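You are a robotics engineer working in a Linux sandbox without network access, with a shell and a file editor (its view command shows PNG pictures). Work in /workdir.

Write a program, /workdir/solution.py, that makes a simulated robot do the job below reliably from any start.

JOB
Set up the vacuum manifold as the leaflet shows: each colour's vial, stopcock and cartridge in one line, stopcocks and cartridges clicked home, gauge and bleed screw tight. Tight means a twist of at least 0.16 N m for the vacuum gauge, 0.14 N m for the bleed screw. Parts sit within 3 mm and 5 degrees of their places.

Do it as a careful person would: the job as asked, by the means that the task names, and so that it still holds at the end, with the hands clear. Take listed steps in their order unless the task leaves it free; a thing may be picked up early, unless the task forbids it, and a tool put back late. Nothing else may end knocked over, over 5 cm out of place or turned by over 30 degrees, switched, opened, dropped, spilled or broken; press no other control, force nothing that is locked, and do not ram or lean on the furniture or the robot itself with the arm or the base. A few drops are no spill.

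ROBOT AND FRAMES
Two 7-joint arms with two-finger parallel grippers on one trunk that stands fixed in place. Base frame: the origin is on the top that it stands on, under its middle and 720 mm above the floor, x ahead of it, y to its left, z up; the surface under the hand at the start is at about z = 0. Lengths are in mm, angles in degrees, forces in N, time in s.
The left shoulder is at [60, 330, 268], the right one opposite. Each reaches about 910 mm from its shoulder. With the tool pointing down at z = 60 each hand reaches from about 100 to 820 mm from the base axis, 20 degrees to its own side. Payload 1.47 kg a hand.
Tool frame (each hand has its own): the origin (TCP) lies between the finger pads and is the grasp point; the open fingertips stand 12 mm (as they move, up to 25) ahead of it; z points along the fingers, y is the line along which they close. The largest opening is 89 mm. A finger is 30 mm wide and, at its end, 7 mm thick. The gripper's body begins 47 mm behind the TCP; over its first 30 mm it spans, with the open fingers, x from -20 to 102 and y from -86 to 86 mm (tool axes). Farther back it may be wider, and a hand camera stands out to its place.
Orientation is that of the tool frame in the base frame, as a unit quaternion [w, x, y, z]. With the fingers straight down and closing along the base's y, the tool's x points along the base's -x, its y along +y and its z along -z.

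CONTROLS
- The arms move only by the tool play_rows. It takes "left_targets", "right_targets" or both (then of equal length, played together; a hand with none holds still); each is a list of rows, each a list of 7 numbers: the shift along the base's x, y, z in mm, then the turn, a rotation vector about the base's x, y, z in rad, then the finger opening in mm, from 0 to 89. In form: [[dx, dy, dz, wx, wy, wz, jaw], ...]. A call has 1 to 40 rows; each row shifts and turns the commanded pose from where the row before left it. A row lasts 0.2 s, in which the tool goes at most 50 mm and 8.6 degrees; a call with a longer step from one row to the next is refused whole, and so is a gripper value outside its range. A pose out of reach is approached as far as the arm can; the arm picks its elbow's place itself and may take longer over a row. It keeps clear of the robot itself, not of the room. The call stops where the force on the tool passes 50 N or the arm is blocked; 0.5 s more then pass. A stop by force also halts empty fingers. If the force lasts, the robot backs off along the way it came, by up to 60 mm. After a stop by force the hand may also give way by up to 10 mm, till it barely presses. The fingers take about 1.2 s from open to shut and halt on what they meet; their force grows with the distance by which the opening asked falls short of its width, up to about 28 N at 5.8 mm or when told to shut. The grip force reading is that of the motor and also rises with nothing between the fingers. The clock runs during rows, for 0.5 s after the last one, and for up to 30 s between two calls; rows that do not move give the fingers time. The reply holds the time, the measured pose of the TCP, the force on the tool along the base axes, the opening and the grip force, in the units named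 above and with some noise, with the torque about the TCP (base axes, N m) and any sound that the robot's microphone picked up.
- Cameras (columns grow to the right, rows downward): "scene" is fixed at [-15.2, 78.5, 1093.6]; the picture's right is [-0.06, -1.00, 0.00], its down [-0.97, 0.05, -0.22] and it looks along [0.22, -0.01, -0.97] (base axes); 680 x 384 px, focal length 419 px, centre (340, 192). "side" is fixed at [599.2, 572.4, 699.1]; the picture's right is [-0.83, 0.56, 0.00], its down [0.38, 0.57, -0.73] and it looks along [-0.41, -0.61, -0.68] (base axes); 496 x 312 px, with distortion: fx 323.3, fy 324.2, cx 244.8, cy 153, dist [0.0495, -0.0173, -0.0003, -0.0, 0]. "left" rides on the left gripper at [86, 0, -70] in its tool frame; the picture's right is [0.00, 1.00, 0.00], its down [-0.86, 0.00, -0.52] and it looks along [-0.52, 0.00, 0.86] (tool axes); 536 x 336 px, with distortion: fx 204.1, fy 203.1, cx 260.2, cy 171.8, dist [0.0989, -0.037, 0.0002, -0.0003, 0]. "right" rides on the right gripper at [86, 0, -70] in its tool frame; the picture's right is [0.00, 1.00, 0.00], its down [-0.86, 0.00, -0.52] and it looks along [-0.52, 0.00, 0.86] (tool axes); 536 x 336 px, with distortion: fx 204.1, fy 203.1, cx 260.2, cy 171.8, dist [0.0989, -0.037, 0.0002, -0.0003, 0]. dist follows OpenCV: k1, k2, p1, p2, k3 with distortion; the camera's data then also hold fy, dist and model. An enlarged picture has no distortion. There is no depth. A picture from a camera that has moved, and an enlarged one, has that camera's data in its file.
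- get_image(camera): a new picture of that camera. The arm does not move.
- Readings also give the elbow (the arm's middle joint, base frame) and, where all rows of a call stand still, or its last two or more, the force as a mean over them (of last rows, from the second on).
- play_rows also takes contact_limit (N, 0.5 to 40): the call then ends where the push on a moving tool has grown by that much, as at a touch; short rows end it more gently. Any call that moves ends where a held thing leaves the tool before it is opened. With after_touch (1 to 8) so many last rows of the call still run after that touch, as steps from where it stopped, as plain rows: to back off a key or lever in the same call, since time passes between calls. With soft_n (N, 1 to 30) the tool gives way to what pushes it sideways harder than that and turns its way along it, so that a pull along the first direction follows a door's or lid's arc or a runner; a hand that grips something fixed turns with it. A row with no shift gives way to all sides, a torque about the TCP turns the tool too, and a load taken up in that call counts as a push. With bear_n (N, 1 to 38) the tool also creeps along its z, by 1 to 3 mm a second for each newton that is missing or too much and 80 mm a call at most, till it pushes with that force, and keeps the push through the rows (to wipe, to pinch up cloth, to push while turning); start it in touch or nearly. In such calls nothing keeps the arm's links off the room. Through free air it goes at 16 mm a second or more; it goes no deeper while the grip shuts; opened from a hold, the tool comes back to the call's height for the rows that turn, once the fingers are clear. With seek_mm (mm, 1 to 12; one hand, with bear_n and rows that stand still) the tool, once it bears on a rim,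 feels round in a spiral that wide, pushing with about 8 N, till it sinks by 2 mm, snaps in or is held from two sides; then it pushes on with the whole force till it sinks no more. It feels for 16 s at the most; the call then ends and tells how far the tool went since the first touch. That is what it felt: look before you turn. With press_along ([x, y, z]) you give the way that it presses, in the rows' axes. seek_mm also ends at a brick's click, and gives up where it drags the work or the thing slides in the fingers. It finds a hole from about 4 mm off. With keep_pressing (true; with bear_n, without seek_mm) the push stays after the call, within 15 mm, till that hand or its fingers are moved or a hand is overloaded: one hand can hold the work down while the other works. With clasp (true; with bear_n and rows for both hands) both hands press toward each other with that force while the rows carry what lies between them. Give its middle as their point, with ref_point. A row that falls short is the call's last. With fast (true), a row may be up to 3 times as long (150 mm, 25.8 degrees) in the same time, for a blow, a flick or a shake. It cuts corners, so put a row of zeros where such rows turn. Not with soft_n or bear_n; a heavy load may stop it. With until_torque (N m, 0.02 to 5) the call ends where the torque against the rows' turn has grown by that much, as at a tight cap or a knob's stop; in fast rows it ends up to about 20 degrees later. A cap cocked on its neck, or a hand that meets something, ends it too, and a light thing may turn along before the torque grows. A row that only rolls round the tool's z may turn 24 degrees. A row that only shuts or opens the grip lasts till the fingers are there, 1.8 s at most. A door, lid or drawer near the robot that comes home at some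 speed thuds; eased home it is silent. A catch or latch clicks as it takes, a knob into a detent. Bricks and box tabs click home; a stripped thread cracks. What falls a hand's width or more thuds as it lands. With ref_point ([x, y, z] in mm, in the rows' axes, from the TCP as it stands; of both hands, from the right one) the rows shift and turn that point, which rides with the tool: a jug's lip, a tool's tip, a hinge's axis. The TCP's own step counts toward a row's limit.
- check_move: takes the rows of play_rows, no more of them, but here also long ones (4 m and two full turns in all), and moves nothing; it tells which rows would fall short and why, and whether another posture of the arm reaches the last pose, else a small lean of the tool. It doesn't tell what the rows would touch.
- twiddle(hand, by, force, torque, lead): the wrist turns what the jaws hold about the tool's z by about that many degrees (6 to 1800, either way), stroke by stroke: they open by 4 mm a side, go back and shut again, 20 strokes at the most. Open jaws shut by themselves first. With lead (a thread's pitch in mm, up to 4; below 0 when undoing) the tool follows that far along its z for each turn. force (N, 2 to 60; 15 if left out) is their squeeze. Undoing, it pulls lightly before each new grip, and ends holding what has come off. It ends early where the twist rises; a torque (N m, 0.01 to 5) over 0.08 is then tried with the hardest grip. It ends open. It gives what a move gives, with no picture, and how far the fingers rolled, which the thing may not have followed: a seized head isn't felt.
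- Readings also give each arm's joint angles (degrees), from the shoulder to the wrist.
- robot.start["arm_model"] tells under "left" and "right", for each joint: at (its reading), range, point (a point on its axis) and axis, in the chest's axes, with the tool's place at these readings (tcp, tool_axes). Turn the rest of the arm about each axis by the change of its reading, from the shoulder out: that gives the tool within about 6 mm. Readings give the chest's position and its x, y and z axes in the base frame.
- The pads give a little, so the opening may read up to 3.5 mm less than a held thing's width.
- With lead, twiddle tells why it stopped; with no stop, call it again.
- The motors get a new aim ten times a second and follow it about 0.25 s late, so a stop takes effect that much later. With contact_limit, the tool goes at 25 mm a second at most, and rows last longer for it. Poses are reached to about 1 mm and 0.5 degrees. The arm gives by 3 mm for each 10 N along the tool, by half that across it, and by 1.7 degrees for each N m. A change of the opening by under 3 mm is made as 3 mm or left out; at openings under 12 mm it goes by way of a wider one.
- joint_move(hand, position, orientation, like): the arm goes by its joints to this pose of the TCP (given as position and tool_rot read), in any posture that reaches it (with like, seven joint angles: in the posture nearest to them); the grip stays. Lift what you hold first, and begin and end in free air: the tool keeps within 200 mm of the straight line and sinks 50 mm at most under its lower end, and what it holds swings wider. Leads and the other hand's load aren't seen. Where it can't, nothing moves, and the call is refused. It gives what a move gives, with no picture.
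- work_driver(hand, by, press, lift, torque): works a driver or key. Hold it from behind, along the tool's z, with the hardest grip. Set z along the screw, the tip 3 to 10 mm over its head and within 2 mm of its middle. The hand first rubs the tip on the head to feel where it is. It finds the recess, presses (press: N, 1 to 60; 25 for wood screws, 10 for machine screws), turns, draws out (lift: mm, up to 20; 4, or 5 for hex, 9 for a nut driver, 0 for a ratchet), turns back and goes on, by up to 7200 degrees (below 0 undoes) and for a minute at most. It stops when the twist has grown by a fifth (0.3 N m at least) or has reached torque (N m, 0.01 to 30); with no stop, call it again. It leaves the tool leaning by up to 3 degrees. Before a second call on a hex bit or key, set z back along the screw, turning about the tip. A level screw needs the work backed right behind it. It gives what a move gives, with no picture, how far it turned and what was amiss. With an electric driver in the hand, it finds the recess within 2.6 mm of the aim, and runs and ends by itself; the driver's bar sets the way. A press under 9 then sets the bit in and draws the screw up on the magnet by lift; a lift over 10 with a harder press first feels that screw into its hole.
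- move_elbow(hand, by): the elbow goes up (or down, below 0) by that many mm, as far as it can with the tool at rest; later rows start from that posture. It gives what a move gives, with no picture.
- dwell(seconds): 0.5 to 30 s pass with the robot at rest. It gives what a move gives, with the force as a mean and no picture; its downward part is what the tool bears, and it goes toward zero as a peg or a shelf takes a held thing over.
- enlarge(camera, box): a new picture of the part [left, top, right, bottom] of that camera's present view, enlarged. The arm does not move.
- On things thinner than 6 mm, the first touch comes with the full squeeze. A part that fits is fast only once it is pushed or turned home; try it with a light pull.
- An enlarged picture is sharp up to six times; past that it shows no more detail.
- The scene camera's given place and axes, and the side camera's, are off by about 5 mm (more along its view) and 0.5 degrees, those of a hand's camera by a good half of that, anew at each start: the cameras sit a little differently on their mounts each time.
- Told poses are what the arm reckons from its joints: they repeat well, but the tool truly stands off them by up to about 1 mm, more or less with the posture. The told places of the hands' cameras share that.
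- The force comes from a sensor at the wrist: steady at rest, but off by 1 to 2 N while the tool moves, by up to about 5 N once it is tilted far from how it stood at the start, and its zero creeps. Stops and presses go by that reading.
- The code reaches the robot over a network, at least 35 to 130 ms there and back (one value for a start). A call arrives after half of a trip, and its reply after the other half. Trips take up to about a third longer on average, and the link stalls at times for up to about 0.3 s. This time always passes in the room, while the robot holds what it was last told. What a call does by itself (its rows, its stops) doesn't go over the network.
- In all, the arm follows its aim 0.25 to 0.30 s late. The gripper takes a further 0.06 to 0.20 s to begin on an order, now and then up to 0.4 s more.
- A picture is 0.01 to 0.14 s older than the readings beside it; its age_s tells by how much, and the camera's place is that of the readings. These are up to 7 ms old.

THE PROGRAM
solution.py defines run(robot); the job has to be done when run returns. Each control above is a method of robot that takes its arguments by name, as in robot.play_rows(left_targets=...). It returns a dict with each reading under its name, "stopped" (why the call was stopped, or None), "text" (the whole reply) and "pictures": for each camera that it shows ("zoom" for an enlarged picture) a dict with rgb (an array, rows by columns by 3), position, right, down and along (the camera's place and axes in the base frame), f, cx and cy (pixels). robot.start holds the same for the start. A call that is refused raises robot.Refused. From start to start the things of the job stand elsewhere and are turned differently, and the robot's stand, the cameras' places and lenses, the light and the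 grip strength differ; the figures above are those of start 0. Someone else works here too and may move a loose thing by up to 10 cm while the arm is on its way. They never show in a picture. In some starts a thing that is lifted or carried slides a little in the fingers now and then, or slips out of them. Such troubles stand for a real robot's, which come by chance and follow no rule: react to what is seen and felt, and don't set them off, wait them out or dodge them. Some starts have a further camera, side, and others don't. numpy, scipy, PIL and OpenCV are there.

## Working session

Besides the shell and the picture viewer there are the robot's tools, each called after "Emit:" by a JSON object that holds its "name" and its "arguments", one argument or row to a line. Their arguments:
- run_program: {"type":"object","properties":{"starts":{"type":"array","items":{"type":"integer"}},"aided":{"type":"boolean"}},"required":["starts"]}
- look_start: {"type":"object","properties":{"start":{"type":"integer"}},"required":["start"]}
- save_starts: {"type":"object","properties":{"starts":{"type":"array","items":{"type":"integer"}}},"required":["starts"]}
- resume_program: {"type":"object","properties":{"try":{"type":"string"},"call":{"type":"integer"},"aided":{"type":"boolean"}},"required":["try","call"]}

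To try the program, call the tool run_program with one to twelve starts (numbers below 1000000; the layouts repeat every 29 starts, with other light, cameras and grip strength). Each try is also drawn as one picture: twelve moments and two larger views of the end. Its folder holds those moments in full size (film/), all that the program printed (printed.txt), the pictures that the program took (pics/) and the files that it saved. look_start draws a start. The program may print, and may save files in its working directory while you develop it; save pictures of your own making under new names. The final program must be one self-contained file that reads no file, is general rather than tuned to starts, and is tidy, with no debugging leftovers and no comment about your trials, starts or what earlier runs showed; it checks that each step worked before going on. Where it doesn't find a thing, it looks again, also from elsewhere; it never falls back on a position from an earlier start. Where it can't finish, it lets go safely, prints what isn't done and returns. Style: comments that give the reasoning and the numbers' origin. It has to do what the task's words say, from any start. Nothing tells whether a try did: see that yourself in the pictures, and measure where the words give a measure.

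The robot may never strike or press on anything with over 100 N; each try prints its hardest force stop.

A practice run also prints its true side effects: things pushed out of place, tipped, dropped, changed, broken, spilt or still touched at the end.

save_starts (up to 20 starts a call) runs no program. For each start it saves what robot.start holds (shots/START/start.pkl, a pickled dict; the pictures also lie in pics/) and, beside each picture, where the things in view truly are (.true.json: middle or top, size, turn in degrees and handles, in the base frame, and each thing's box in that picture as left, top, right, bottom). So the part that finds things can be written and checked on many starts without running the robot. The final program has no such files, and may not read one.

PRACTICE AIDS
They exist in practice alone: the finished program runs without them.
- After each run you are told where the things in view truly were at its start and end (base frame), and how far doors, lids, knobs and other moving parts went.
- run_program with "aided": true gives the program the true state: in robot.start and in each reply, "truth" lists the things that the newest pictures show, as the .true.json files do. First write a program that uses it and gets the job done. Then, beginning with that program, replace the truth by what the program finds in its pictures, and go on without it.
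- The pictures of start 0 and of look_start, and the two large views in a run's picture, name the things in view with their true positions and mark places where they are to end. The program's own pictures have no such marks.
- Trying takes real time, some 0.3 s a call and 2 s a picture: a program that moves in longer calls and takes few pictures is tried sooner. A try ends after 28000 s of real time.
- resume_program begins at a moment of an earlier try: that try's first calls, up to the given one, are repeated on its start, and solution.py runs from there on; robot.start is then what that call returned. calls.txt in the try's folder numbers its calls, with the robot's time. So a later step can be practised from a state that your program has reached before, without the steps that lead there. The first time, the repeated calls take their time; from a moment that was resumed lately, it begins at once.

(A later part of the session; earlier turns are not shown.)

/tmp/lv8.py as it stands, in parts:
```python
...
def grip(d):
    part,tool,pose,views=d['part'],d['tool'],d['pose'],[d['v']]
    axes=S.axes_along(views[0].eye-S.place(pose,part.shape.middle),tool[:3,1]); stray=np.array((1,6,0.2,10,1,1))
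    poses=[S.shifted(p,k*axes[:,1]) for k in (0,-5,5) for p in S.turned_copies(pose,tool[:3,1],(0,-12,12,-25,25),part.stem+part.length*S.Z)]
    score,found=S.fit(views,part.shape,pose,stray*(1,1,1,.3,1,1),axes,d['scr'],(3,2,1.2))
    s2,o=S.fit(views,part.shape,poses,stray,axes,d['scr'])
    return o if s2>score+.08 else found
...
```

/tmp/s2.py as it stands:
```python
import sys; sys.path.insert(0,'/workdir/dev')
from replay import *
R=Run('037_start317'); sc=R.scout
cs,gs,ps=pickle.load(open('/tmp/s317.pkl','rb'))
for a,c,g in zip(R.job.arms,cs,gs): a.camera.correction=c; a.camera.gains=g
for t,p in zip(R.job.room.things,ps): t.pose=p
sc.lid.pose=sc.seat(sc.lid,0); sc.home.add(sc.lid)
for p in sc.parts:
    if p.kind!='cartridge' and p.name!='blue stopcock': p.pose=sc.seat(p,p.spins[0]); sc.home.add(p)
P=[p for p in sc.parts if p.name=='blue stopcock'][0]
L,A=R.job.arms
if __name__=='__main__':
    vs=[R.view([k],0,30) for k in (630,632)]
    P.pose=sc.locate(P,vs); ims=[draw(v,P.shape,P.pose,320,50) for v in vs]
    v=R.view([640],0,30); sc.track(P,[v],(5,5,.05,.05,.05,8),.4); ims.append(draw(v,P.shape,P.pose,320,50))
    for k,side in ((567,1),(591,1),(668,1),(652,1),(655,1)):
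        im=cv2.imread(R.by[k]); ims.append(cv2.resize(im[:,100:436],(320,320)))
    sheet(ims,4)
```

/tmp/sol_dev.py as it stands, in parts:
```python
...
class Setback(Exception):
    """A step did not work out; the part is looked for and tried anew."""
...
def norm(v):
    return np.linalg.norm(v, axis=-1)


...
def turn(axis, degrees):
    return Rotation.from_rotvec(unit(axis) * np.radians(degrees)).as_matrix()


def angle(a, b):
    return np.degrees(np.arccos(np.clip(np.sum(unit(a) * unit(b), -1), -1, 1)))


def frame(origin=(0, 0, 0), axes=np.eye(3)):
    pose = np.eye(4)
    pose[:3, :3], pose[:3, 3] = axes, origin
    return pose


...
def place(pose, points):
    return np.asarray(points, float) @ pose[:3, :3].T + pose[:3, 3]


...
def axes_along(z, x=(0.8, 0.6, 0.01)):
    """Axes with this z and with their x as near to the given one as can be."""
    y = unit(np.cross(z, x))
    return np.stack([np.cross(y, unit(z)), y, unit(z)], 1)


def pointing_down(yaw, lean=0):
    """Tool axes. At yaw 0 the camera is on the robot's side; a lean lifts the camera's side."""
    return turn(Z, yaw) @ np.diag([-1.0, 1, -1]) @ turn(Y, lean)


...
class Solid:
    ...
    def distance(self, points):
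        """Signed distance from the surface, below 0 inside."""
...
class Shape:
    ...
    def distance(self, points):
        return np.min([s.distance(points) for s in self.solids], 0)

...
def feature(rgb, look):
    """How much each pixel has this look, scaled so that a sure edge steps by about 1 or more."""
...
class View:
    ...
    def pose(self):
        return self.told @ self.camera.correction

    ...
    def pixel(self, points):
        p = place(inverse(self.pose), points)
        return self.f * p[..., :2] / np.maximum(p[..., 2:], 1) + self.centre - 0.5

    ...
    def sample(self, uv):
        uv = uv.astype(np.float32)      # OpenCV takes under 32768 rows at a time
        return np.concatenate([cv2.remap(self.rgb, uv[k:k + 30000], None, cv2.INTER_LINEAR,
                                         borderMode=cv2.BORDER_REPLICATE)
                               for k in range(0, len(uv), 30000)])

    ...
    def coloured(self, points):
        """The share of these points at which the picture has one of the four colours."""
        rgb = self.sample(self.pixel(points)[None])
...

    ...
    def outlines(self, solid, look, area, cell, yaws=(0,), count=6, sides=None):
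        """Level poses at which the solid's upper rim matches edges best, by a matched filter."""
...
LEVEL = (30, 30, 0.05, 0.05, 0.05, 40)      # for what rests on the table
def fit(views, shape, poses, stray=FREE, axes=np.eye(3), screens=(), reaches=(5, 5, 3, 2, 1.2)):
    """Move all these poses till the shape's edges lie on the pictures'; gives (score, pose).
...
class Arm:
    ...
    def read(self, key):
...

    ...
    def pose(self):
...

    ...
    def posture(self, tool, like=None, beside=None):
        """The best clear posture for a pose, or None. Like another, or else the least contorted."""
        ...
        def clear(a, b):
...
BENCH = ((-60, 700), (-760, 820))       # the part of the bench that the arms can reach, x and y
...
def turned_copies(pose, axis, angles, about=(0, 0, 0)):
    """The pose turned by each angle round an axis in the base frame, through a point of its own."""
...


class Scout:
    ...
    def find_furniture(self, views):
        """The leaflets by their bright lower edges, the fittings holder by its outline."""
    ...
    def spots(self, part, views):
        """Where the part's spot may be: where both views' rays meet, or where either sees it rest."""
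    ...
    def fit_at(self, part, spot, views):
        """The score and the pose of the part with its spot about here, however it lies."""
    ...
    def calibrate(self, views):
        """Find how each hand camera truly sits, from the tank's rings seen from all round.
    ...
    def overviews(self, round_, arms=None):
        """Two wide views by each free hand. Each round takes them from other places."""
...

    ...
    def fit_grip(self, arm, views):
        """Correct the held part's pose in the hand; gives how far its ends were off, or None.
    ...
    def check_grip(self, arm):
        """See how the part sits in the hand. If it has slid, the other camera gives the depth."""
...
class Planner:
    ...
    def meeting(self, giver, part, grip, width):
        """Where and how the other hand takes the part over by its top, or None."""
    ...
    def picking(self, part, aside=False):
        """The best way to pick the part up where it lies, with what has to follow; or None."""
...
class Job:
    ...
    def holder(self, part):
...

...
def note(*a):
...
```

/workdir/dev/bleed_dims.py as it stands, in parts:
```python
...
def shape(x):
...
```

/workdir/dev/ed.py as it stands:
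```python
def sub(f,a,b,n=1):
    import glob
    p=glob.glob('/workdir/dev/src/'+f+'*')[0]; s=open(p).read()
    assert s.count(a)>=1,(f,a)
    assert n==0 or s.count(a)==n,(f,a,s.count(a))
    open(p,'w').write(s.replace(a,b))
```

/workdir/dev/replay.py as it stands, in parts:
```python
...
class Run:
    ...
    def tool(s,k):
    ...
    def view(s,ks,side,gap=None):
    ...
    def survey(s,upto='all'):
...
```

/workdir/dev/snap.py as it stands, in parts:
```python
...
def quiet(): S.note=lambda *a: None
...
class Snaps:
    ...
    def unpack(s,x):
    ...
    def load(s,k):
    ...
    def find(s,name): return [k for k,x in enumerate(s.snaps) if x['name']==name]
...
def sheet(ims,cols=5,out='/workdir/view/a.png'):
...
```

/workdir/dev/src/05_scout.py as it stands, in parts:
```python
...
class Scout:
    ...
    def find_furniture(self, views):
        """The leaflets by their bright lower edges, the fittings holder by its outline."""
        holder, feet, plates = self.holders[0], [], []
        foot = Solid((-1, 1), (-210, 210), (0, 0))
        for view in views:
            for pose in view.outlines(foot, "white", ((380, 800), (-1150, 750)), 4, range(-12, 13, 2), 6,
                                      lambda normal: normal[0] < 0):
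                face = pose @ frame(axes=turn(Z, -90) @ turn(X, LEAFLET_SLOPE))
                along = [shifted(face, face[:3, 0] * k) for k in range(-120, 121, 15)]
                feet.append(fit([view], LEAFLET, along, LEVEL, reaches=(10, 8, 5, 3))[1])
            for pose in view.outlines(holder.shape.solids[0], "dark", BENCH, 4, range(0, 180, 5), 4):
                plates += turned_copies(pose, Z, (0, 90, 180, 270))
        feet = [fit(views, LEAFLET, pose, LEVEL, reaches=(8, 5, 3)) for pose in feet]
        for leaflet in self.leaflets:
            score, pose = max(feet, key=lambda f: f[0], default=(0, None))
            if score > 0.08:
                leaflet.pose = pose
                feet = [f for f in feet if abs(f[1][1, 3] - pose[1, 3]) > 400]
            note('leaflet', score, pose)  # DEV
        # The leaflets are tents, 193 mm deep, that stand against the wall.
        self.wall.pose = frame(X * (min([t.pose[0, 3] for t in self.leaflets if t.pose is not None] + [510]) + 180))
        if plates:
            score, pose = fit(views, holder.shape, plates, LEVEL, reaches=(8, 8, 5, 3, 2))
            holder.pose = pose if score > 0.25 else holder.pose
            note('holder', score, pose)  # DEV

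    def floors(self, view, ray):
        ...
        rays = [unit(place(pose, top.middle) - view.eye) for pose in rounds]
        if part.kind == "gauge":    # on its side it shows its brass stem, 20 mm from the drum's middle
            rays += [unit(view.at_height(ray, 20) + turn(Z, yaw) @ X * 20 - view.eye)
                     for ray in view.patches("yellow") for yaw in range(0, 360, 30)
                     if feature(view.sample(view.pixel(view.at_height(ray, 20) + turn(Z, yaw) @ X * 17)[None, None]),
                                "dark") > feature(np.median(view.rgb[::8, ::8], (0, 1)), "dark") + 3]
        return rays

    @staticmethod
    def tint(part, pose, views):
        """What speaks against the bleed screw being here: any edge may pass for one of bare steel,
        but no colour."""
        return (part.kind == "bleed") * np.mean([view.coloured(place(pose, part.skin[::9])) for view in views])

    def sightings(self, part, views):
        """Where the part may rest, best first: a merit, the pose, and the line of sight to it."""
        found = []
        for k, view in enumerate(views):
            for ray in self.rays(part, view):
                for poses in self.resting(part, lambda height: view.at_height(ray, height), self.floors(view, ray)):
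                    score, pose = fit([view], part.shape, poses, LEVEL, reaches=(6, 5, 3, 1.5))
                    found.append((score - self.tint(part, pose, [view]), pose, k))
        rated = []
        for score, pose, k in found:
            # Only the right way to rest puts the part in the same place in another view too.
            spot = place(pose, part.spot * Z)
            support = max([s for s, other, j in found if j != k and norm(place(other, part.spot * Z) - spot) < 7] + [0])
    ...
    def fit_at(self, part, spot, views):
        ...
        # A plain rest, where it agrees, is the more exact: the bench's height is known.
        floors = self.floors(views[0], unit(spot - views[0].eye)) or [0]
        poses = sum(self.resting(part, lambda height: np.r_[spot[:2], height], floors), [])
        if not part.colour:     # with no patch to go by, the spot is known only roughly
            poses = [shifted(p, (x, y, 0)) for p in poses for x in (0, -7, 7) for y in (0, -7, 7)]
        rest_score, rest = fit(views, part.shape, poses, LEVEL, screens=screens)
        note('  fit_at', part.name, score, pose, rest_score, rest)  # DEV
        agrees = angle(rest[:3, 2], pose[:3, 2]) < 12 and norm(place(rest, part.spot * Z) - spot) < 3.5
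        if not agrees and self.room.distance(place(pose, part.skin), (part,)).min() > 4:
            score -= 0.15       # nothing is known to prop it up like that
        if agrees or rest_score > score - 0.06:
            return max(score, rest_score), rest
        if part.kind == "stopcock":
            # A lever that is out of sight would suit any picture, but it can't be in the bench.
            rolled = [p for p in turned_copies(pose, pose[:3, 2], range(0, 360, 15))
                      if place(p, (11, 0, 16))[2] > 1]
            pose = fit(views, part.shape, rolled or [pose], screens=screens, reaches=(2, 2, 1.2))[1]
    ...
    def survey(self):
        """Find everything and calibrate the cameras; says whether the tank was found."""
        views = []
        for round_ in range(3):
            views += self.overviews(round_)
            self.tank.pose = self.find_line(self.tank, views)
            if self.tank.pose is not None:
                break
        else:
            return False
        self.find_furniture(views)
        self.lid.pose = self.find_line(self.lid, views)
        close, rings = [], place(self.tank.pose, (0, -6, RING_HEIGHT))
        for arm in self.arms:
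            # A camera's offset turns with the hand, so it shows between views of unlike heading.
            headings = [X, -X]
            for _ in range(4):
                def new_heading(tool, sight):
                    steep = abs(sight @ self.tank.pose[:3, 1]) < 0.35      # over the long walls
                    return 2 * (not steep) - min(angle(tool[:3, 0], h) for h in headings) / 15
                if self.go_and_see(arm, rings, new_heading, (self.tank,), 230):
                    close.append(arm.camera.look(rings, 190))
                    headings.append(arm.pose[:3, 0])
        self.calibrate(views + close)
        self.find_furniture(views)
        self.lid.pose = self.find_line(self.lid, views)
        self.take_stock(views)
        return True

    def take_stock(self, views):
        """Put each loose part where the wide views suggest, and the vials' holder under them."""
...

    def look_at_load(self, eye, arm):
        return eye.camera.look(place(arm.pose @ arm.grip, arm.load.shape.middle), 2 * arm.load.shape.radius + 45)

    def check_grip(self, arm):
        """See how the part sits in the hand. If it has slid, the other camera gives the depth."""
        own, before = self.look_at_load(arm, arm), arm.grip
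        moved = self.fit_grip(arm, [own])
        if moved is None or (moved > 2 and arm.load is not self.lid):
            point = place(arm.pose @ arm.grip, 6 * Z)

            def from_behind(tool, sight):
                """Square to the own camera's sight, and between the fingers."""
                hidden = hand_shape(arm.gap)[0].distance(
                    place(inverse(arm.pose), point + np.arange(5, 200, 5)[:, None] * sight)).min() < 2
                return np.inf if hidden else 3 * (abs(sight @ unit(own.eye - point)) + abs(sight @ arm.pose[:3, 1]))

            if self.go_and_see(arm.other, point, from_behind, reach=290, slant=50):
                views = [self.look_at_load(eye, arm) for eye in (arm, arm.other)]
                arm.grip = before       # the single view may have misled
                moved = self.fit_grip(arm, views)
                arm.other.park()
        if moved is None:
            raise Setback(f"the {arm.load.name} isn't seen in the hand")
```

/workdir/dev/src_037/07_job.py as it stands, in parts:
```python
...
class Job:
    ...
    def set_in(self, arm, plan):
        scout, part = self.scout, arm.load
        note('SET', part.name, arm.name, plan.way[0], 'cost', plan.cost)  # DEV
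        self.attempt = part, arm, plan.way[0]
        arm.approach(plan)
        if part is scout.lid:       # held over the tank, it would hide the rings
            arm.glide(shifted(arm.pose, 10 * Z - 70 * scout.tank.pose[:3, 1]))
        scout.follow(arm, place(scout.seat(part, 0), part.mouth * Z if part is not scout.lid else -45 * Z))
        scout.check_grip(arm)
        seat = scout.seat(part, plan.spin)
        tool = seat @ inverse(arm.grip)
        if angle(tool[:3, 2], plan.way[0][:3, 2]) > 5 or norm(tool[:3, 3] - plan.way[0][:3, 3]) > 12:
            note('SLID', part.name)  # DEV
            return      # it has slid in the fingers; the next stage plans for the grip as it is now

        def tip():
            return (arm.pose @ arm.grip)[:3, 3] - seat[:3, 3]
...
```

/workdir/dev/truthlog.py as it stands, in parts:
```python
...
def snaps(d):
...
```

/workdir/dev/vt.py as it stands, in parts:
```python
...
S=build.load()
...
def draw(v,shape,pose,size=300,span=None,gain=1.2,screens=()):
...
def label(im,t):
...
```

View /workdir/view/a.png

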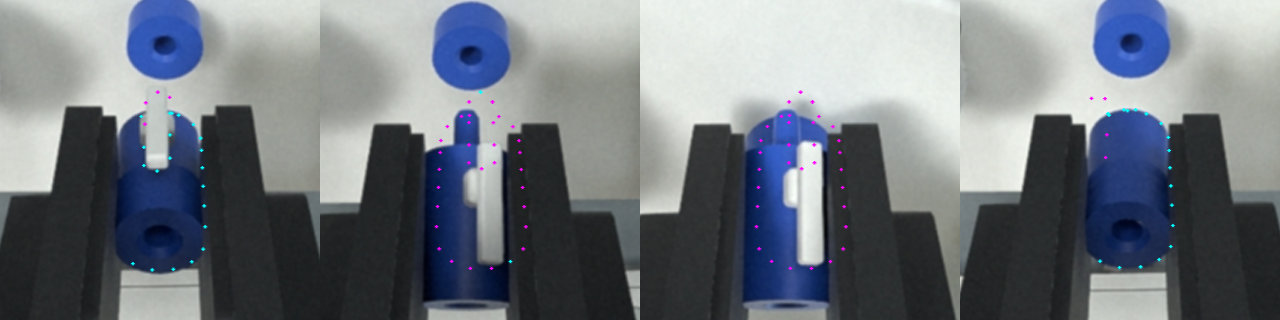

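```bash
cd /workdir && python - <<'EOF'
import glob,re,collections
rows=[]
for f in sorted(glob.glob('runs/0[23]*/log.txt')):
    if int(f[5:8])<26: continue
    L=open(f).read().split('\n'); cur=None
    for l in L:
        if l.startswith('SET '): cur=dict(f=f.split('/')[1],name=l.split('[')[0],ev=[],grip=None); rows.append(cur)
        elif cur is not None:
            if l.startswith('fit_grip'): cur['grip']=re.search(r'grip (\[\[.*?\]\] ?|\[\[.*?x\[.*?\]\])',l[10:]).group(1)[:70]
            if l.startswith(('  light','  seek','  firm')): cur['ev'].append(l.split()[0]+l[l.index('['):])
            if 'snap' in l: cur['ev'].append('SNAP')
            if l.startswith(('HOME','SETBACK','CONFIRM','SLID')): cur['end']=l[:40]; cur=None
st=[r for r in rows if 'stopcock' in r['name'] or 'cartridge' in r['name']]
print(len(st),collections.Counter((r['name'].split()[2],sum(e.startswith('firm') for e in r['ev']),r.get('end','')[:7]) for r in st))
for r in st:
    if sum(e.startswith('firm') for e in r['ev'])>1 or (r.get('end','').startswith('SETB') and r['ev']): print(r['f'],r['name'],r['grip'],r['ev'],r.get('end'))
import numpy as np
for kind in ('stopcock','cartridge'):
  for tag in ('light','firm'):
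    v=np.array([eval([e for e in r['ev'] if e.startswith(tag)][0][len(tag):]) for r in st if kind in r['name'] and any(e.startswith(tag) for e in r['ev'])])
    if len(v): print(kind,tag,len(v),np.percentile(v,[1,10,50,90,99],axis=0).T.round(1).tolist())
EOF
```

```text
264 Counter({('stopcock', 1, 'HOME gr'): 34, ('stopcock', 1, 'HOME bl'): 33, ('stopcock', 1, 'HOME ye'): 32, ('stopcock', 1, 'HOME re'): 32, ('cartridge', 0, 'HOME re'): 31, ('cartridge', 0, 'HOME bl'): 30, ('cartridge', 0, 'HOME ye'): 29, ('cartridge', 0, 'HOME gr'): 29, ('stopcock', 2, 'SETBACK'): 4, ('stopcock', 0, 'SETBACK'): 1, ('stopcock', 0, 'HOME re'): 1, ('stopcock', 0, 'HOME ye'): 1, ('cartridge', 1, 'HOME bl'): 1, ('cartridge', 2, 'HOME gr'): 1, ('cartridge', 1, 'HOME ye'): 1, ('stopcock', 0, 'HOME bl'): 1, ('cartridge', 2, 'SETBACK'): 1, ('cartridge', 1, 'HOME gr'): 1, ('stopcock', 0, 'SLID re'): 1})
032_start185 SET green cartridge left  [[0.6, -0.3, 84.0] z[0.002, -0.0, -1.0] x[-0.0, -1.0, 0.0]]  ['light[-0.22, -2.67, 6.35]', 'seek[4.47, -5.12, 2.75]', 'firm[5.79, -10.45, 1.75]', 'SNAP', 'firm[6.08, -9.09, -5.25]'] HOME green cartridge pic #689 err [-2.1,
032_start188 SET yellow stopcock right  [[0.6, -0.6, 48.1] z[-0.001, -0.004, -1.0] x[0.97, 0.25, -0.0]]  ['light[-0.02, 0.68, 0.52]', 'firm[2.23, 1.55, -4.02]', 'firm[2.23, 1.75, -4.12]'] SETBACK the yellow stopcock didn't go in
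032_start191 SET yellow cartridge right  [[-5.8, -0.7, 85.8] z[0.069, 0.003, -0.998] x[-0.0, -1.0, -0.0]]  ['light[0.23, 2.61, 5.39]', 'seek[-1.22, 3.3, 2.89]', 'firm[0.61, 6.02, 2.9]', 'firm[0.71, 6.12, 2.9]'] SETBACK the yellow cartridge didn't go i
033_start193 SET green stopcock right  [[0.8, -0.7, 45.2] z[0.021, -0.001, -1.0] x[0.98, 0.19, 0.02]]  ['light[-0.1, -0.0, 2.88]', 'firm[1.26, 0.76, -1.33]', 'firm[1.36, 0.86, -1.33]'] SETBACK the green stopcock didn't go in
033_start220 SET red stopcock right  [[-12.0, 0.2, 40.1] z[0.493, 0.013, -0.87] x[0.79, -0.43, 0.44]]  ['light[0.18, 0.53, 1.63]', 'firm[0.81, 1.31, 1.69]', 'firm[1.01, 1.58, 1.68]'] SETBACK the red stopcock didn't go in
033_start220 SET red stopcock right  [[-12.2, 0.5, 39.9] z[0.491, 0.011, -0.871] x[0.78, -0.44, 0.44]]  ['light[-0.29, -0.17, 1.74]', 'firm[0.07, 0.52, 1.59]', 'firm[0.28, 0.57, 1.39]'] SETBACK the red stopcock didn't go in
stopcock light 138 [[-1.0, -0.5, 0.2, 0.7, 1.3], [-0.9, -0.5, 0.1, 0.7, 1.0], [-0.8, -0.2, 0.9, 3.1, 8.1]]
stopcock firm 135 [[-1.0, -0.3, 0.7, 1.5, 2.3], [-1.6, -0.9, 0.2, 1.2, 1.6], [-5.2, -3.7, -1.3, -0.3, 1.3]]
cartridge light 124 [[-0.1, 0.2, 1.0, 2.1, 2.8], [-3.2, -2.6, -0.8, 2.8, 3.5], [-2.5, -1.5, -0.1, 1.0, 5.1]]
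cartridge firm 5 [[0.7, 1.7, 3.4, 5.8, 5.8], [-10.3, -8.7, -5.4, 5.9, 6.0], [-3.0, -2.7, -1.6, 2.4, 2.9]]
```

```bash
cd /workdir && python - <<'EOF'
import glob,re,collections,numpy as np
rows=[]
for f in sorted(glob.glob('runs/0[23]*/log.txt')):
    if int(f[5:8])<26: continue
    L=open(f).read().split('\n'); cur=None
    for l in L:
        if l.startswith('SET ') and 'stopcock' in l: cur=dict(f=f.split('/')[1],name=l.split('[')[0],ev=[],grip=None,F=[]); rows.append(cur)
        elif cur is not None:
            if l.startswith('fit_grip'): m=re.search(r' grip \[(\[.*?\]) z(\[.*?\])',l); cur['grip']=eval(m.group(1))+eval(m.group(2))
            if l.startswith(('  light','  seek','  firm')): cur['ev'].append((l.split()[0],eval(l[l.index('['):])))
            if "'bear_n': 22" in l: cur['F'].append(l[:330])
            if l.startswith(('HOME','SETBACK','CONFIRM','SLID')): cur['end']=l[:4]; cur=None
rows=[r for r in rows if r['grip'] and any(e[0]=='firm' for e in r['ev'])]
d=np.array([(25.5-(r['grip'][2]-28),r['end']=='HOME',[e[1] for e in r['ev'] if e[0]=='light'][0][2],[e[1] for e in r['ev'] if e[0]=='firm'][0][2]) for r in rows])
for lo,hi in ((0,6),(6,7),(7,8),(8,9),(9,10),(10,11),(11,20)):
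    m=(d[:,0]>=lo)&(d[:,0]<hi); print(lo,hi,m.sum(),int(d[m,1].sum()),'light-firm',(d[m,2]-d[m,3]).mean().round(1) if m.any() else '')
for r in rows[:2]+[r for r in rows if r['end']!='HOME'][:2]: print(r['f'],r['end'],*r['F'],sep='\n')
EOF
grep -E "^(SET|ASIDE|PICK|SETBACK|HOME|SLID|PASS)" runs/033_start193/log.txt | grep -A7 -m1 "SET green stopcock" | cut -c1-220;  grep -E "^(SET|ASIDE|PICK|SETBACK|HOME|SLID|PASS)" runs/032_start188/log.txt | grep -A7 -m1 "SET yellow stopcock" | cut -c1-220
```

```text
0 6 15 14 light-firm 4.3
6 7 10 10 light-firm 5.0
7 8 13 13 light-firm 3.8
8 9 21 20 light-firm 2.5
9 10 42 42 light-firm 2.6
10 11 27 27 light-firm 2.1
11 20 7 5 light-firm 1.4
029_start145
HOME
   . 734.7 #351 l play_ {'bear_n': 22, 'soft_n': 7.333333333333333} [275.3, 39.4, 147.3] F [-4.8, 4.9, 22.3] gap 12.8 ['heard: snap']
029_start145
HOME
   . 832.9 #416 r play_ {'bear_n': 22, 'soft_n': 7.333333333333333} [274.6, -2.1, 147.3] F [-4.1, -5.7, 22.8] gap 12.8 ['heard: snap']
032_start188
SETB
   . 727.6 #355 r play_ {'bear_n': 22, 'soft_n': 7.333333333333333} [326.1, 32.2, 148.1] F [-3.1, -5.8, 20.9] gap 12.0 
   . 730.3 #356 r play_ {'bear_n': 22, 'soft_n': 7.333333333333333} [326.1, 32.4, 148.0] F [-3.8, -6.8, 23.0] gap 12.0 
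033_start193
SETB
   . 1233.0 #621 r play_ {'bear_n': 22, 'soft_n': 7.333333333333333} [328.4, -59.3, 148.1] F [-3.4, -4.4, 20.7] gap 12.0 
   . 1235.7 #622 r play_ {'bear_n': 22, 'soft_n': 7.333333333333333} [328.5, -59.2, 148.1] F [-4.2, -5.0, 23.0] gap 12.0 
SET green stopcock right [[325.6, -60.8, 148.9] z[-0.0, -0.0, -1.0] x[-0.97, -0.26, 0.0]] cost 0.25
SETBACK the green stopcock didn't go in
SET green stopcock right [[327.3, -59.9, 149.4] z[-0.02, -0.009, -1.0] x[-0.95, -0.32, 0.02]] cost 1.81
HOME green stopcock pic #657 err [1.2, -1.8, 0.2] tilt 0/0 yaw -89.0
PICK red cartridge left pass cost 1.68 tool [[148.1, -87.3, 26.7] z[0.0, 0.0, -1.0] x[-0.9, -0.44, 0.0]] w 16.1 30.1 grip [[-36.5, -0.0, 19.5] z[0.999, 0.0, -0.047] x[0.0, -1.0, 0.0]] pic #661 err [1.0, -0.3, -0.1] tilt 
PASS red cartridge left [[330.2, 211.6, 182.3] z[-0.0, -0.691, -0.723] x[-0.01, -0.72, 0.69]] cost 0.5 grip [[0.0, 0.0, 83.5] z[0.0, 0.0, -1.0] x[-0.0, -1.0, 0.0]]
SET red cartridge right [[325.1, 20.3, 208.7] z[0.0, 0.003, -1.0] x[0.0, 1.0, 0.0]] cost 0.0
HOME red cartridge pic #708 err [0.9, -1.8, -0.3] tilt 0/1 yaw -89.0
SET yellow stopcock right [[324.5, 29.9, 151.6] z[-0.002, -0.0, -1.0] x[-0.97, -0.26, 0.0]] cost 0.37
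SETBACK the yellow stopcock didn't go in
SET yellow stopcock right [[324.1, 30.8, 152.1] z[0.003, -0.005, -1.0] x[-0.95, -0.3, -0.0]] cost 1.8
HOME yellow stopcock pic #385 err [0.1, -0.4, 0.2] tilt 0/0 yaw -91.0
PICK red stopcock right lay aside cost 9.35 tool [[398.0, -61.8, 27.9] z[-0.105, -0.0, -0.995] x[0.99, 0.0, -0.1]] w 28.83 42.83 grip [[-0.3, -14.3, 21.5] z[0.257, 0.966, -0.027] x[-0.87, 0.24, 0.44]] pic #389 err [0.8, 
ASIDE red stopcock right [[189.2, -29.7, 27.3] z[-0.0, -0.087, -0.996] x[0.0, 1.0, -0.09]]
PICK red stopcock right pass cost 2.3 tool [[174.1, -36.0, 28.1] z[0.101, 0.025, -0.995] x[0.97, 0.24, 0.1]] w 18.1 32.1 grip [[0.0, -2.6, 21.8] z[0.995, 0.0, 0.105] x[-0.04, 0.94, 0.34]] pic #409 err [1.1, 0.1, -0.4] ti
PASS red stopcock right [[330.1, -226.9, 175.3] z[-0.0, 0.744, -0.669] x[-0.0, 0.67, 0.74]] cost 1.85 grip [[0.0, 0.0, 43.5] z[0.0, 0.0, -1.0] x[1.0, -0.0, 0.0]]
```

```bash
cd /workdir && cat > /tmp/s4.py <<'EOF'
import sys,pickle; sys.path.insert(0,'/workdir/dev')
from snap import *
quiet()
def metric(v,pose):
    face=S.place(pose,[(11.7,0,z) for z in range(17,24)]); top=S.place(pose,[(4.5*np.cos(a),4.5*np.sin(a),28) for a in np.arange(0,6.2,.8)])
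    w=lambda p:S.feature(v.sample(v.pixel(p)[None]),'white')[0]
    return np.median(w(face))-np.median(w(top)),np.median(w(face)),v.coloured(face)
out=[]
for d in sorted(glob.glob('/workdir/runs/03[0-3]_start*/snaps.pkl')):
    n=d.split('/')[-2]
    try: R=Snaps(n)
    except Exception as e: continue
    for k in R.find('fit_grip'):
        sn=R.snaps[k]
        if len(sn['args'][1])!=1: continue
        arms=sn['world']['arms']; i=sn['args'][0][1]=='right'
        if R.unpack(arms[i][0]).kind!='stopcock': continue
        f,a,kw=R.load(k); f(*a,**kw); arm=a[0]
        out.append((n,k,arm.load.colour,*metric(a[1][0],arm.pose@arm.grip)))
M=np.array([o[3:] for o in out]); print(len(out),np.percentile(M,[0,2,10,50,100],axis=0).T.round(1))
for i in np.argsort(M[:,0])[:6]: print(out[i][:3],M[i].round(1))
exec(open('/tmp/s2.py').read().split("if __name__")[0]); quiet()
for k in (558,591,668,677,679,681):
    R.view([k],1,12.7); A.load=P; A.grip=S.frame((0,0,43.5),S.axes_along(-S.Z,S.X)); v=R.view([k],1,12.7); sc.fit_grip(A,[v]); print(k,np.round(metric(v,A.pose@A.grip),1))
EOF
timeout 560 python -u /tmp/s4.py
```

```text
101 [[10.7 11.  12.4 13.8 16.1]
 [39.2 39.9 41.9 43.5 46.1]
 [ 0.   0.   0.   0.   0.1]]
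('033_start220', 140, 'red') [10.7 39.2  0. ]
('033_start220', 128, 'red') [10.8 39.3  0. ]
('032_start185', 131, 'green') [11.  40.9  0. ]
('032_start188', 119, 'red') [11.2 40.8  0. ]
('033_start220', 121, 'red') [11.2 39.9  0. ]
('033_start197', 128, 'green') [11.5 42.   0. ]
558 [14.1 43.   0. ]
591 [11.  42.5  0. ]
668 [12.8 41.9  0. ]
677 [ 2.  33.9  1. ]
679 [ 2.9 32.7  0. ]
681 [ 1.1 32.6  0. ]
```

```bash
cd /workdir && cat > /tmp/s5.py <<'EOF'
import sys,pickle; sys.path.insert(0,'/workdir/dev')
from snap import *
quiet()
def metric(v,pose,tool):
    body=S.frame(pose[:3,3],S.axes_along(pose[:3,2],tool[:3,0]))
    pts=S.place(body,[(5.5,y,z) for y in np.arange(-5,5.1,.5) for z in range(10,19)])
    w=S.feature(v.sample(v.pixel(pts)[None]),'white')[0].reshape(21,9)
    col=np.median(w,1)
    return (w>np.percentile(w,25)+7).mean(), col.max()-np.percentile(col,25), np.sort(col)[-3]-np.percentile(col,25)
out=[]
for d in sorted(glob.glob('/workdir/runs/03[0-3]_start*/snaps.pkl')):
    n=d.split('/')[-2]
    try: R=Snaps(n)
    except Exception as e: continue
    for k in R.find('fit_grip'):
        sn=R.snaps[k]
        if len(sn['args'][1])!=1: continue
        arms=sn['world']['arms']; i=sn['args'][0][1]=='right'
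        if R.unpack(arms[i][0]).kind!='stopcock': continue
        f,a,kw=R.load(k); f(*a,**kw); arm=a[0]
        out.append((n,k,arm.load.colour,*metric(a[1][0],arm.pose@arm.grip,arm.pose),np.degrees(np.arcsin(arm.grip[1,0])),arm.gap))
M=np.array([o[3:] for o in out]); print(len(out),np.percentile(M,[0,2,10,50,100],axis=0).T.round(2))
for i in np.argsort(M[:,1])[:6]: print(out[i][:3],M[i].round(2))
exec(open('/tmp/s2.py').read().split("if __name__")[0]); quiet()
for k in (558,591,668,677,679,681):
    R.view([k],1,12.7); A.load=P; A.grip=S.frame((0,0,43.5),S.axes_along(-S.Z,S.X)); v=R.view([k],1,12.7); sc.fit_grip(A,[v]); print(k,np.round(metric(v,A.pose@A.grip,A.pose),2))
EOF
timeout 560 python -u /tmp/s5.py
```

```text
101 [[  0.     0.13   0.29   0.35   0.46]
 [  3.36   7.5    8.37   9.24  10.56]
 [  2.2    6.79   8.18   9.13  10.53]
 [-26.02 -22.49  -4.59  -0.49  26.89]
 [ 11.9   12.    12.2   12.8   13.3 ]]
('033_start220', 128, 'red') [  0.     3.36   2.2  -25.68  12.5 ]
('033_start220', 140, 'red') [  0.     3.52   2.22 -26.02  12.2 ]
('032_start188', 119, 'red') [  0.28   7.5    7.31 -20.76  12.  ]
('033_start220', 121, 'red') [  0.13   7.51   6.79 -21.43  12.5 ]
('032_start184', 147, 'red') [ 0.33  7.6   7.58  1.82 12.7 ]
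('032_start184', 114, 'green') [ 0.23  7.99  7.3  26.89 12.7 ]
558 [ 0.37 10.37 10.32]
591 [ 0.49 10.34 10.1 ]
668 [0.   1.52 1.42]
677 [0.   1.68 0.59]
679 [0.   2.55 1.25]
681 [0.   2.44 0.71]
```

```bash
cd /workdir && cat > /tmp/e5.py <<'EOF'
import sys; sys.path.insert(0,'/workdir/dev')
from ed import sub
# holder
sub('05','''            for pose in view.outlines(holder.shape.solids[0], "dark", BENCH, 4, range(0, 180, 5), 4):
                plates += turned_copies(pose, Z, (0, 90, 180, 270))
''','''            # The bench beside anything white outdoes the holder's own outline, so take many of them.
            for pose in view.outlines(holder.shape.solids[0], "dark", BENCH, 4, range(0, 180, 5), 10):
                plates.append(fit([view], holder.shape, turned_copies(pose, Z, (0, 90, 180, 270)), LEVEL,
                                  reaches=(14, 14, 8, 8, 5, 3, 2)))
''')
sub('05','''        if plates:
            score, pose = fit(views, holder.shape, plates, LEVEL, reaches=(8, 8, 5, 3, 2))
            holder.pose = pose if score > 0.25 else holder.pose
            note('holder', score, pose)  # DEV
''','''        score, pose = max(plates, key=lambda f: f[0], default=(0, None))
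        if score > 0.35:
            holder.pose = fit(views, holder.shape, pose, LEVEL, reaches=(5, 3, 2))[1]
        note('holder', score, holder.pose, [(round(float(s), 2), p[:2, 3].round().tolist()) for s, p in plates if s > 0.2])  # DEV
''')
sub('05','''        self.calibrate(views + close)
        self.find_furniture(views)
''','''        self.calibrate(views + close)
        self.find_furniture(views)
        for round_ in (1, 2):
            if self.holders[0].pose is None or self.leaflets[0].pose is None:
                views += self.overviews(round_)
                self.find_furniture(views)
''')
# lever up
sub('05','''        if not agrees and self.room.distance(''','''        if agrees and part.kind == "stopcock":      # one that was laid down may stay with its lever up
            rolled = frame(rest[:3, 3], axes_along(rest[:3, 2], pose[:3, 0]))
            rolled_score, rolled = fit(views, part.shape, rolled, LEVEL, screens=screens, reaches=(3, 2, 1.2))
            note('  rolled', rolled_score, rest_score, angle(rolled[:3, 0], rest[:3, 0]))  # DEV
            if rolled_score > rest_score + 0.08:
                rest_score, rest = rolled_score, rolled
        if not agrees and self.room.distance(''')
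# lever in view, second camera after a miss
sub('05','''    def look_at_load(self, eye, arm):''','''    @staticmethod
    def shows_lever(arm, view):
        """Whether a held stopcock has its lever toward the hand's camera. It then covers about a
        third of the body's front, and is over twice as white."""
        pose = arm.pose @ arm.grip
        front = place(frame(pose[:3, 3], axes_along(pose[:3, 2], arm.pose[:3, 0])),
                      [(5.5, y, z) for y in np.arange(-5, 5.1, 0.5) for z in range(10, 19)])
        level = feature(view.sample(view.pixel(front)[None]), "white")
        return np.mean(level > np.percentile(level, 25) + 7) > 0.08

    def look_at_load(self, eye, arm):''')
sub('05','''    def check_grip(self, arm):
        """See how the part sits in the hand. If it has slid, the other camera gives the depth."""''','''    def check_grip(self, arm, doubtful):
        """See how the part sits in the hand. If it may have slid, the other camera gives the depth."""''')
sub('05','''        if moved is None or (moved > 2 and arm.load is not self.lid):''','''        if moved is None or ((moved > 2 or doubtful) and arm.load is not self.lid):''')
sub('05','''            raise Setback(f"the {arm.load.name} isn't seen in the hand")
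''','''            raise Setback(f"the {arm.load.name} isn't seen in the hand")
        if arm.load.kind == "stopcock" and not self.shows_lever(arm, own):
            raise Setback(f"the lever of the {arm.load.name} isn't in sight")
''')
sub('07','scout.check_grip(arm)','scout.check_grip(arm, self.misses >= 1)')
EOF
python /tmp/e5.py; cat > /tmp/h3.py <<'EOF'
import sys; sys.path.insert(0,'/workdir/dev')
from replay import *
import time
for d in sorted(glob.glob('/workdir/runs/03[47]_start*')):
    n=d.split('/')[-1]
    R=Run(n); log=[]; S.note=lambda *a: log.append(a); R.survey('calib'); t=time.time(); R.scout.find_furniture(R.views); t=time.time()-t
    a=[a for a in log if a[0]=='holder'][0]; H=a[2]; tk=R.scout.tank.pose[:2,3]
    true=[s for s,p in a[3] if np.linalg.norm(p-tk-(-10,-255))<6]; false=[s for s,p in a[3] if np.linalg.norm(p-tk-(-10,-255))>=6]
    print(n[4:],round(t,1),None if H is None else ((H[:2,3]-tk).round().tolist(),round(float(np.degrees(np.arctan2(H[1,0],H[0,0]))))),true,max(false,default=0),'leaf',[(round(float(a[1]),2),None if a[2] is None else a[2][:2,3].round().tolist()) for a in log if a[0]=='leaflet'])
EOF
(timeout 500 python -u /tmp/h3.py > /tmp/h3.out 2>&1 &) ; cat > /tmp/s6.py <<'EOF'
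import sys,pickle; sys.path.insert(0,'/workdir/dev')
from snap import *
ims=[]; n_all=0
for d in sorted(glob.glob('/workdir/runs/03[1-3]_start*/snaps.pkl')):
    n=d.split('/')[-2]
    R=Snaps(n)
    for k in R.find('locate'):
        if R.unpack(R.snaps[k]['args'][0]).kind!='stopcock': continue
        f,a,kw=R.load(k); log=[]; S.note=lambda *x: log.append(x); P,vs=a; sc=R.job.scout
        for spot in sc.spots(P,vs):
            log.clear(); s,p=sc.fit_at(P,spot,vs); r=[x for x in log if x[0]=='  rolled']
            if s>0.5 and r:
                n_all+=1
                if r[0][3]>20 and r[0][1]>r[0][2]+0.02:
                    print(n,k,np.round(r[0][1:],2),flush=True); ims+=[label(draw(v,P.shape,p,200,50),'%s@%d %.2f'%(n[9:],k,r[0][1]-r[0][2])) for v in vs]; sheet(list(ims),8)
print(n_all)
EOF
timeout 500 python -u /tmp/s6.py; cat /tmp/h3.out
```

```text
032_start177 62 [ 0.71  0.66 72.82]
032_start177 78 [ 0.76  0.72 73.81]
032_start177 117 [ 0.74  0.69 72.16]
032_start177 156 [ 0.7   0.66 72.16]
032_start181 112 [ 0.84  0.77 66.42]
032_start182 107 [ 0.8   0.77 82.14]
032_start188 103 [ 0.73  0.7  50.11]
033_start180 75 [ 0.76  0.72 52.99]
033_start186 139 [ 0.8   0.77 55.68]
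033_start195 97 [ 0.79  0.72 75.67]
033_start196 130 [ 0.75  0.66 20.15]
160
start300 3.3 ([-10.0, -254.0], 0) [0.66, 0.54, 0.67, 0.69] 0.24 leaf [(0.43, [513.0, 11.0]), (0.22, [513.0, -745.0])]
start301 3.1 ([-10.0, -254.0], 0) [0.54, 0.53, 0.45] 0.27 leaf [(0.34, [441.0, -113.0]), (0.2, [675.0, 288.0])]
start302 3.1 ([-10.0, -254.0], 0) [0.71, 0.65, 0.56] 0.22 leaf [(0.39, [462.0, -90.0]), (0.2, [461.0, -844.0])]
start303 3.1 ([-10.0, -255.0], 0) [0.64, 0.65, 0.57, 0.69] 0.24 leaf [(0.31, [515.0, 111.0]), (0.29, [516.0, -651.0])]
start304 3.1 ([-10.0, -254.0], 0) [0.72, 0.5, 0.64, 0.57] 0.2 leaf [(0.34, [494.0, -48.0]), (0.19, [514.0, -748.0])]
start305 3.1 ([-10.0, -256.0], 0) [0.65, 0.72, 0.66, 0.72] 0.22 leaf [(0.39, [512.0, 308.0]), (0.35, [513.0, -450.0])]
start306 3.2 ([-10.0, -254.0], 0) [0.55, 0.51, 0.61, 0.65] 0.22 leaf [(0.41, [513.0, -89.0]), (0.18, [515.0, -847.0])]
start307 3.2 ([-9.0, -255.0], 0) [0.6, 0.65, 0.52, 0.58] 0.36 leaf [(0.41, [512.0, 210.0]), (0.34, [514.0, -549.0])]
start308 3.2 ([-11.0, -255.0], 0) [0.26, 0.75, 0.43, 0.75] 0.31 leaf [(0.44, [509.0, 246.0]), (0.35, [511.0, -550.0])]
start309 3.0 ([-10.0, -254.0], 0) [0.61, 0.67, 0.73] 0.31 leaf [(0.48, [513.0, -40.0]), (0.2, [514.0, -796.0])]
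start310 2.9 ([-10.0, -254.0], 0) [0.68, 0.59, 0.65, 0.74] 0.28 leaf [(0.45, [503.0, 9.0]), (0.2, [513.0, -748.0])]
start311 2.9 ([-9.0, -254.0], 0) [0.63, 0.64, 0.71] 0.23 leaf [(0.41, [513.0, -89.0]), (0.19, [516.0, -847.0])]
start312 3.0 ([-10.0, -255.0], 0) [0.63, 0.65, 0.59, 0.58] 0.29 leaf [(0.36, [513.0, 111.0]), (0.26, [514.0, -648.0])]
start313 3.0 ([-9.0, -252.0], 0) [0.57, 0.6, 0.52] 0.23 leaf [(0.31, [463.0, 12.0]), (0.19, [464.0, -746.0])]
start314 3.0 ([-10.0, -255.0], 0) [0.61, 0.6, 0.61, 0.63] 0.29 leaf [(0.36, [495.0, 163.0]), (0.21, [515.0, -649.0])]
start315 3.0 ([-10.0, -254.0], 0) [0.57, 0.62, 0.7] 0.21 leaf [(0.38, [498.0, -62.0]), (0.18, [514.0, -846.0])]
start316 3.0 ([-11.0, -255.0], 0) [0.69, 0.69, 0.63, 0.7] 0.26 leaf [(0.43, [512.0, 209.0]), (0.36, [512.0, -549.0])]
start317 3.1 ([-10.0, -255.0], 0) [0.71, 0.55, 0.66, 0.6] 0.38 leaf [(0.45, [504.0, 35.0]), (0.22, [515.0, -701.0])]
start318 3.1 ([-10.0, -254.0], 0) [0.63, 0.56, 0.57, 0.55] 0.26 leaf [(0.32, [484.0, 144.0]), (0.23, [515.0, -648.0])]
start319 3.0 ([-10.0, -254.0], 0) [0.66, 0.58, 0.52] 0.2 leaf [(0.36, [463.0, 61.0]), (0.2, [463.0, -699.0])]
```

```bash
cd /workdir && cp view/a.png view/b.png; timeout 200 python -u /tmp/s2.py; tail -4 /tmp/h3.out
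```

```text
  fit_at blue stopcock 0.87 [[288.5, 266.4, 4.5] z[0.999, 0.036, 0.033] x[-0.04, 0.27, 0.96]] 0.54 [[288.9, 265.9, 6.5] z[0.998, 0.059, -0.0] x[-0.06, 0.94, -0.34]]
  rolled 0.73 0.54 94.12
  fit_at blue cartridge 0 [[305.0, 261.7, -48.0] z[-0.019, 0.077, 0.997] x[1.0, -0.05, 0.02]] 0.1 [[304.3, 266.5, 73.0] z[0.0, 0.0, -1.0] x[1.0, -0.08, 0.0]]
locate blue stopcock 0.87 [[288.8, 266.2, 6.5] z[0.999, 0.048, 0.0] x[-0.01, 0.27, 0.96]] rivals [0.1] pic #0
track blue stopcock 0.82 [[285.3, 268.6, 6.5] z[0.999, 0.039, 0.0] x[-0.01, 0.27, 0.96]] moved 4.15 pic #0
start319 3.0 ([-10.0, -254.0], 0) [0.66, 0.58, 0.52] 0.2 leaf [(0.36, [463.0, 61.0]), (0.2, [463.0, -699.0])]
start320 3.1 ([-10.0, -255.0], 0) [0.66, 0.76, 0.67, 0.74] 0.28 leaf [(0.38, [514.0, 210.0]), (0.27, [513.0, -548.0])]
start321 3.0 ([-10.0, -255.0], 0) [0.65, 0.76, 0.65, 0.73] 0.28 leaf [(0.4, [489.0, 248.0]), (0.38, [511.0, -548.0])]
start322 3.0 ([-10.0, -254.0], 0) [0.73, 0.46, 0.64, 0.64] 0.24 leaf [(0.38, [512.0, -41.0]), (0.19, [513.0, -798.0])]
```

View /workdir/view/b.png

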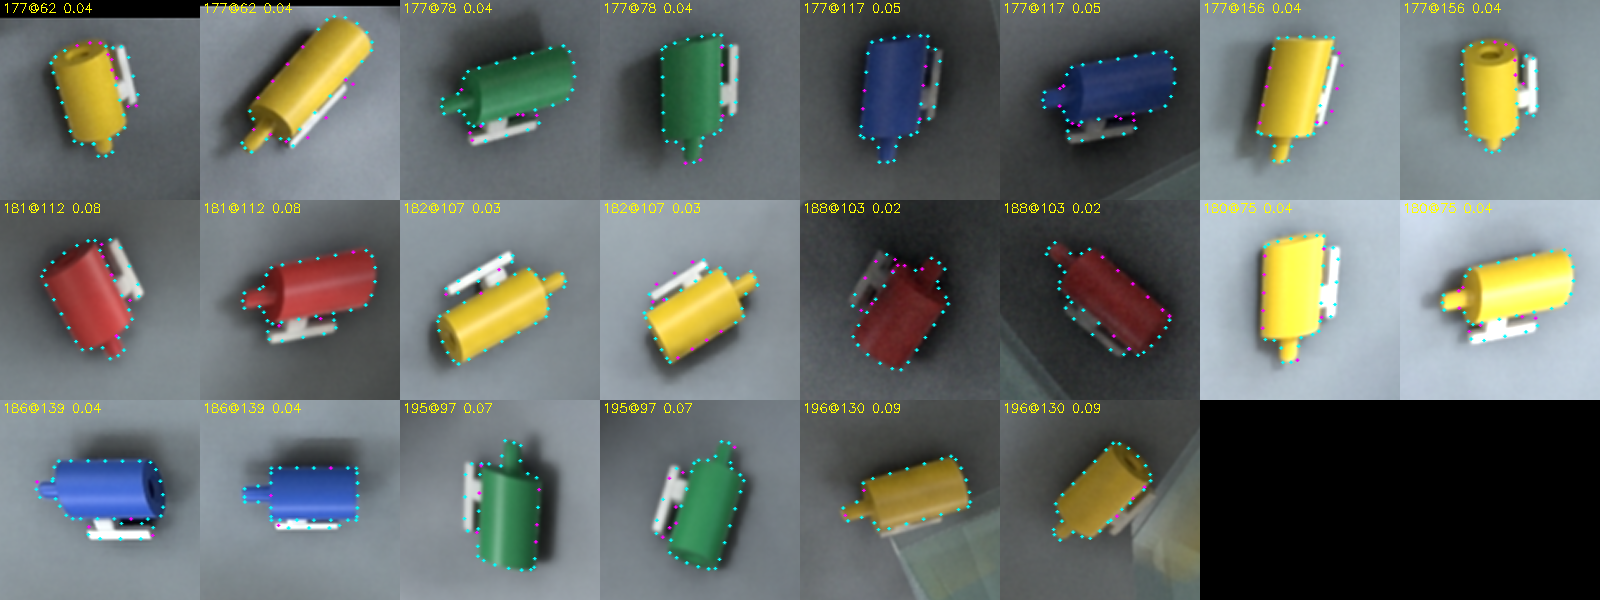

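```bash
cd /workdir && cat > /tmp/e6.py <<'EOF'
import sys; sys.path.insert(0,'/workdir/dev')
from ed import sub
sub('05','''        if agrees and part.kind == "stopcock":      # one that was laid down may stay with its lever up
            rolled = frame(rest[:3, 3], axes_along(rest[:3, 2], pose[:3, 0]))
            rolled_score, rolled = fit(views, part.shape, rolled, LEVEL, screens=screens, reaches=(3, 2, 1.2))
''','''        if agrees and part.kind == "stopcock" and rest[2, 2] < 0.5:
            # One that was laid down may stay with its lever up.
            rolled = [p for p in turned_copies(rest, rest[:3, 2], range(0, 360, 10)) if p[2, 0] > 0]
            rolled_score, rolled = fit(views, part.shape, rolled, LEVEL, screens=screens, reaches=(3, 2, 1.2))
''')
sub('05','        if score > 0.35:\n            holder.pose','        if score > 0.42:\n            holder.pose')
EOF
python /tmp/e6.py; sed -i 's/if r\[0\]\[3\]>20 and r\[0\]\[1\]>r\[0\]\[2\]+0.02:/if r[0][1]>r[0][2]+0.0:/' /tmp/s6.py; timeout 200 python -u /tmp/s2.py | grep -E "rolled|locate"; timeout 500 python -u /tmp/s6.py
```

```text
  rolled 0.69 0.54 90.0
locate blue stopcock 0.87 [[288.8, 265.9, 6.5] z[0.998, 0.056, 0.0] x[-0.02, 0.34, 0.94]] rivals [0.1] pic #0
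032_start177 117 [ 0.71  0.69 20.03]
032_start181 112 [ 0.8   0.77 20.01]
033_start192 82 [ 0.77  0.71 20.01]
033_start196 130 [ 0.67  0.66 20.  ]
033_start196 134 [  0.62   0.6  139.98]
158
```

```bash
cd /workdir && cat > /tmp/s7.py <<'EOF'
exec(open('/tmp/s2.py').read().split("if __name__")[0]); quiet()
import time
for a in R.job.arms: a.readings[a.name+'_joint angles']=np.degrees(a.posture(S.frame(a.resting_place,S.pointing_down(0))))*a.signs
for roll in (20,50,70,90,120):
  for yaw in (0,100):
    P.pose=S.frame((288.8,265.9,6.5),S.turn(S.Z,yaw)@S.turn(S.X,90)@S.turn(S.Z,roll)); R.job.planner.known.clear(); t=time.time()
    p=R.job.planner.picking(P); m=p.use=='pass' and R.job.planner.meeting(p.arm,P,p.grip,p.width)
    print(roll,yaw,round(time.time()-t),p.arm.name,p.use,round(p.cost,2),round(p.width,1),fmt(p.grip),m and (round(m.cost,2),fmt(m.held.grip)))
EOF
timeout 400 python -u /tmp/s7.py
```

```text
20 0 1 right pass 2.45 18.1 [[0.0, -2.6, 20.2] z[-1.0, -0.0, -0.0] x[0.0, 0.94, -0.34]] (np.float64(1.51), '[[0.0, 0.0, 43.5] z[0.0, 0.0, -1.0] x[1.0, -0.0, 0.0]]')
20 100 1 right pass 2.5 18.1 [[0.0, -2.6, 21.8] z[-0.995, -0.0, 0.105] x[-0.04, 0.94, -0.34]] (np.float64(1.36), '[[0.0, 0.0, 43.5] z[0.0, 0.0, -1.0] x[0.97, -0.26, 0.0]]')
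50 0 0 right pass 2.45 15.4 [[0.0, -1.2, 20.2] z[-1.0, 0.0, -0.0] x[0.0, 0.64, -0.77]] (np.float64(1.25), '[[0.0, 0.0, 43.5] z[0.0, 0.0, -1.0] x[1.0, -0.0, 0.0]]')
50 100 0 right pass 2.5 15.4 [[0.0, -1.2, 21.8] z[-0.995, -0.0, 0.105] x[-0.08, 0.64, -0.76]] (np.float64(1.2), '[[0.0, 0.0, 43.5] z[0.0, 0.0, -1.0] x[1.0, -0.0, 0.0]]')
70 0 0 right pass 2.45 13.0 [[0.0, 0.0, 20.2] z[-1.0, -0.0, -0.0] x[0.0, 0.34, -0.94]] (np.float64(1.32), '[[0.0, 0.0, 43.5] z[0.0, 0.0, -1.0] x[1.0, -0.0, 0.0]]')
70 100 0 right pass 2.5 13.0 [[0.0, -0.0, 21.8] z[-0.995, -0.0, 0.105] x[-0.1, 0.34, -0.93]] (np.float64(1.27), '[[0.0, 0.0, 43.5] z[0.0, 0.0, -1.0] x[1.0, -0.0, 0.0]]')
90 0 0 right pass 2.45 12.9 [[0.0, 0.0, 20.3] z[-1.0, 0.0, -0.0] x[0.0, 0.0, -1.0]] (np.float64(1.34), '[[0.0, 0.0, 43.5] z[0.0, 0.0, -1.0] x[1.0, -0.0, 0.0]]')
90 100 0 right pass 2.5 12.9 [[-0.0, -0.0, 21.8] z[-0.995, -0.0, 0.105] x[-0.1, 0.0, -0.99]] (np.float64(1.3), '[[0.0, 0.0, 43.5] z[0.0, 0.0, -1.0] x[1.0, -0.0, 0.0]]')
120 0 0 right pass 2.45 13.9 [[0.0, 0.5, 20.2] z[-1.0, 0.0, -0.0] x[0.0, -0.5, -0.87]] (np.float64(1.29), '[[0.0, 0.0, 43.5] z[0.0, 0.0, -1.0] x[1.0, -0.0, 0.0]]')
120 100 0 right pass 2.5 13.9 [[-0.0, 0.5, 21.8] z[-0.995, -0.0, 0.105] x[-0.09, -0.5, -0.86]] (np.float64(1.24), '[[0.0, 0.0, 43.5] z[0.0, 0.0, -1.0] x[1.0, -0.0, 0.0]]')
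```

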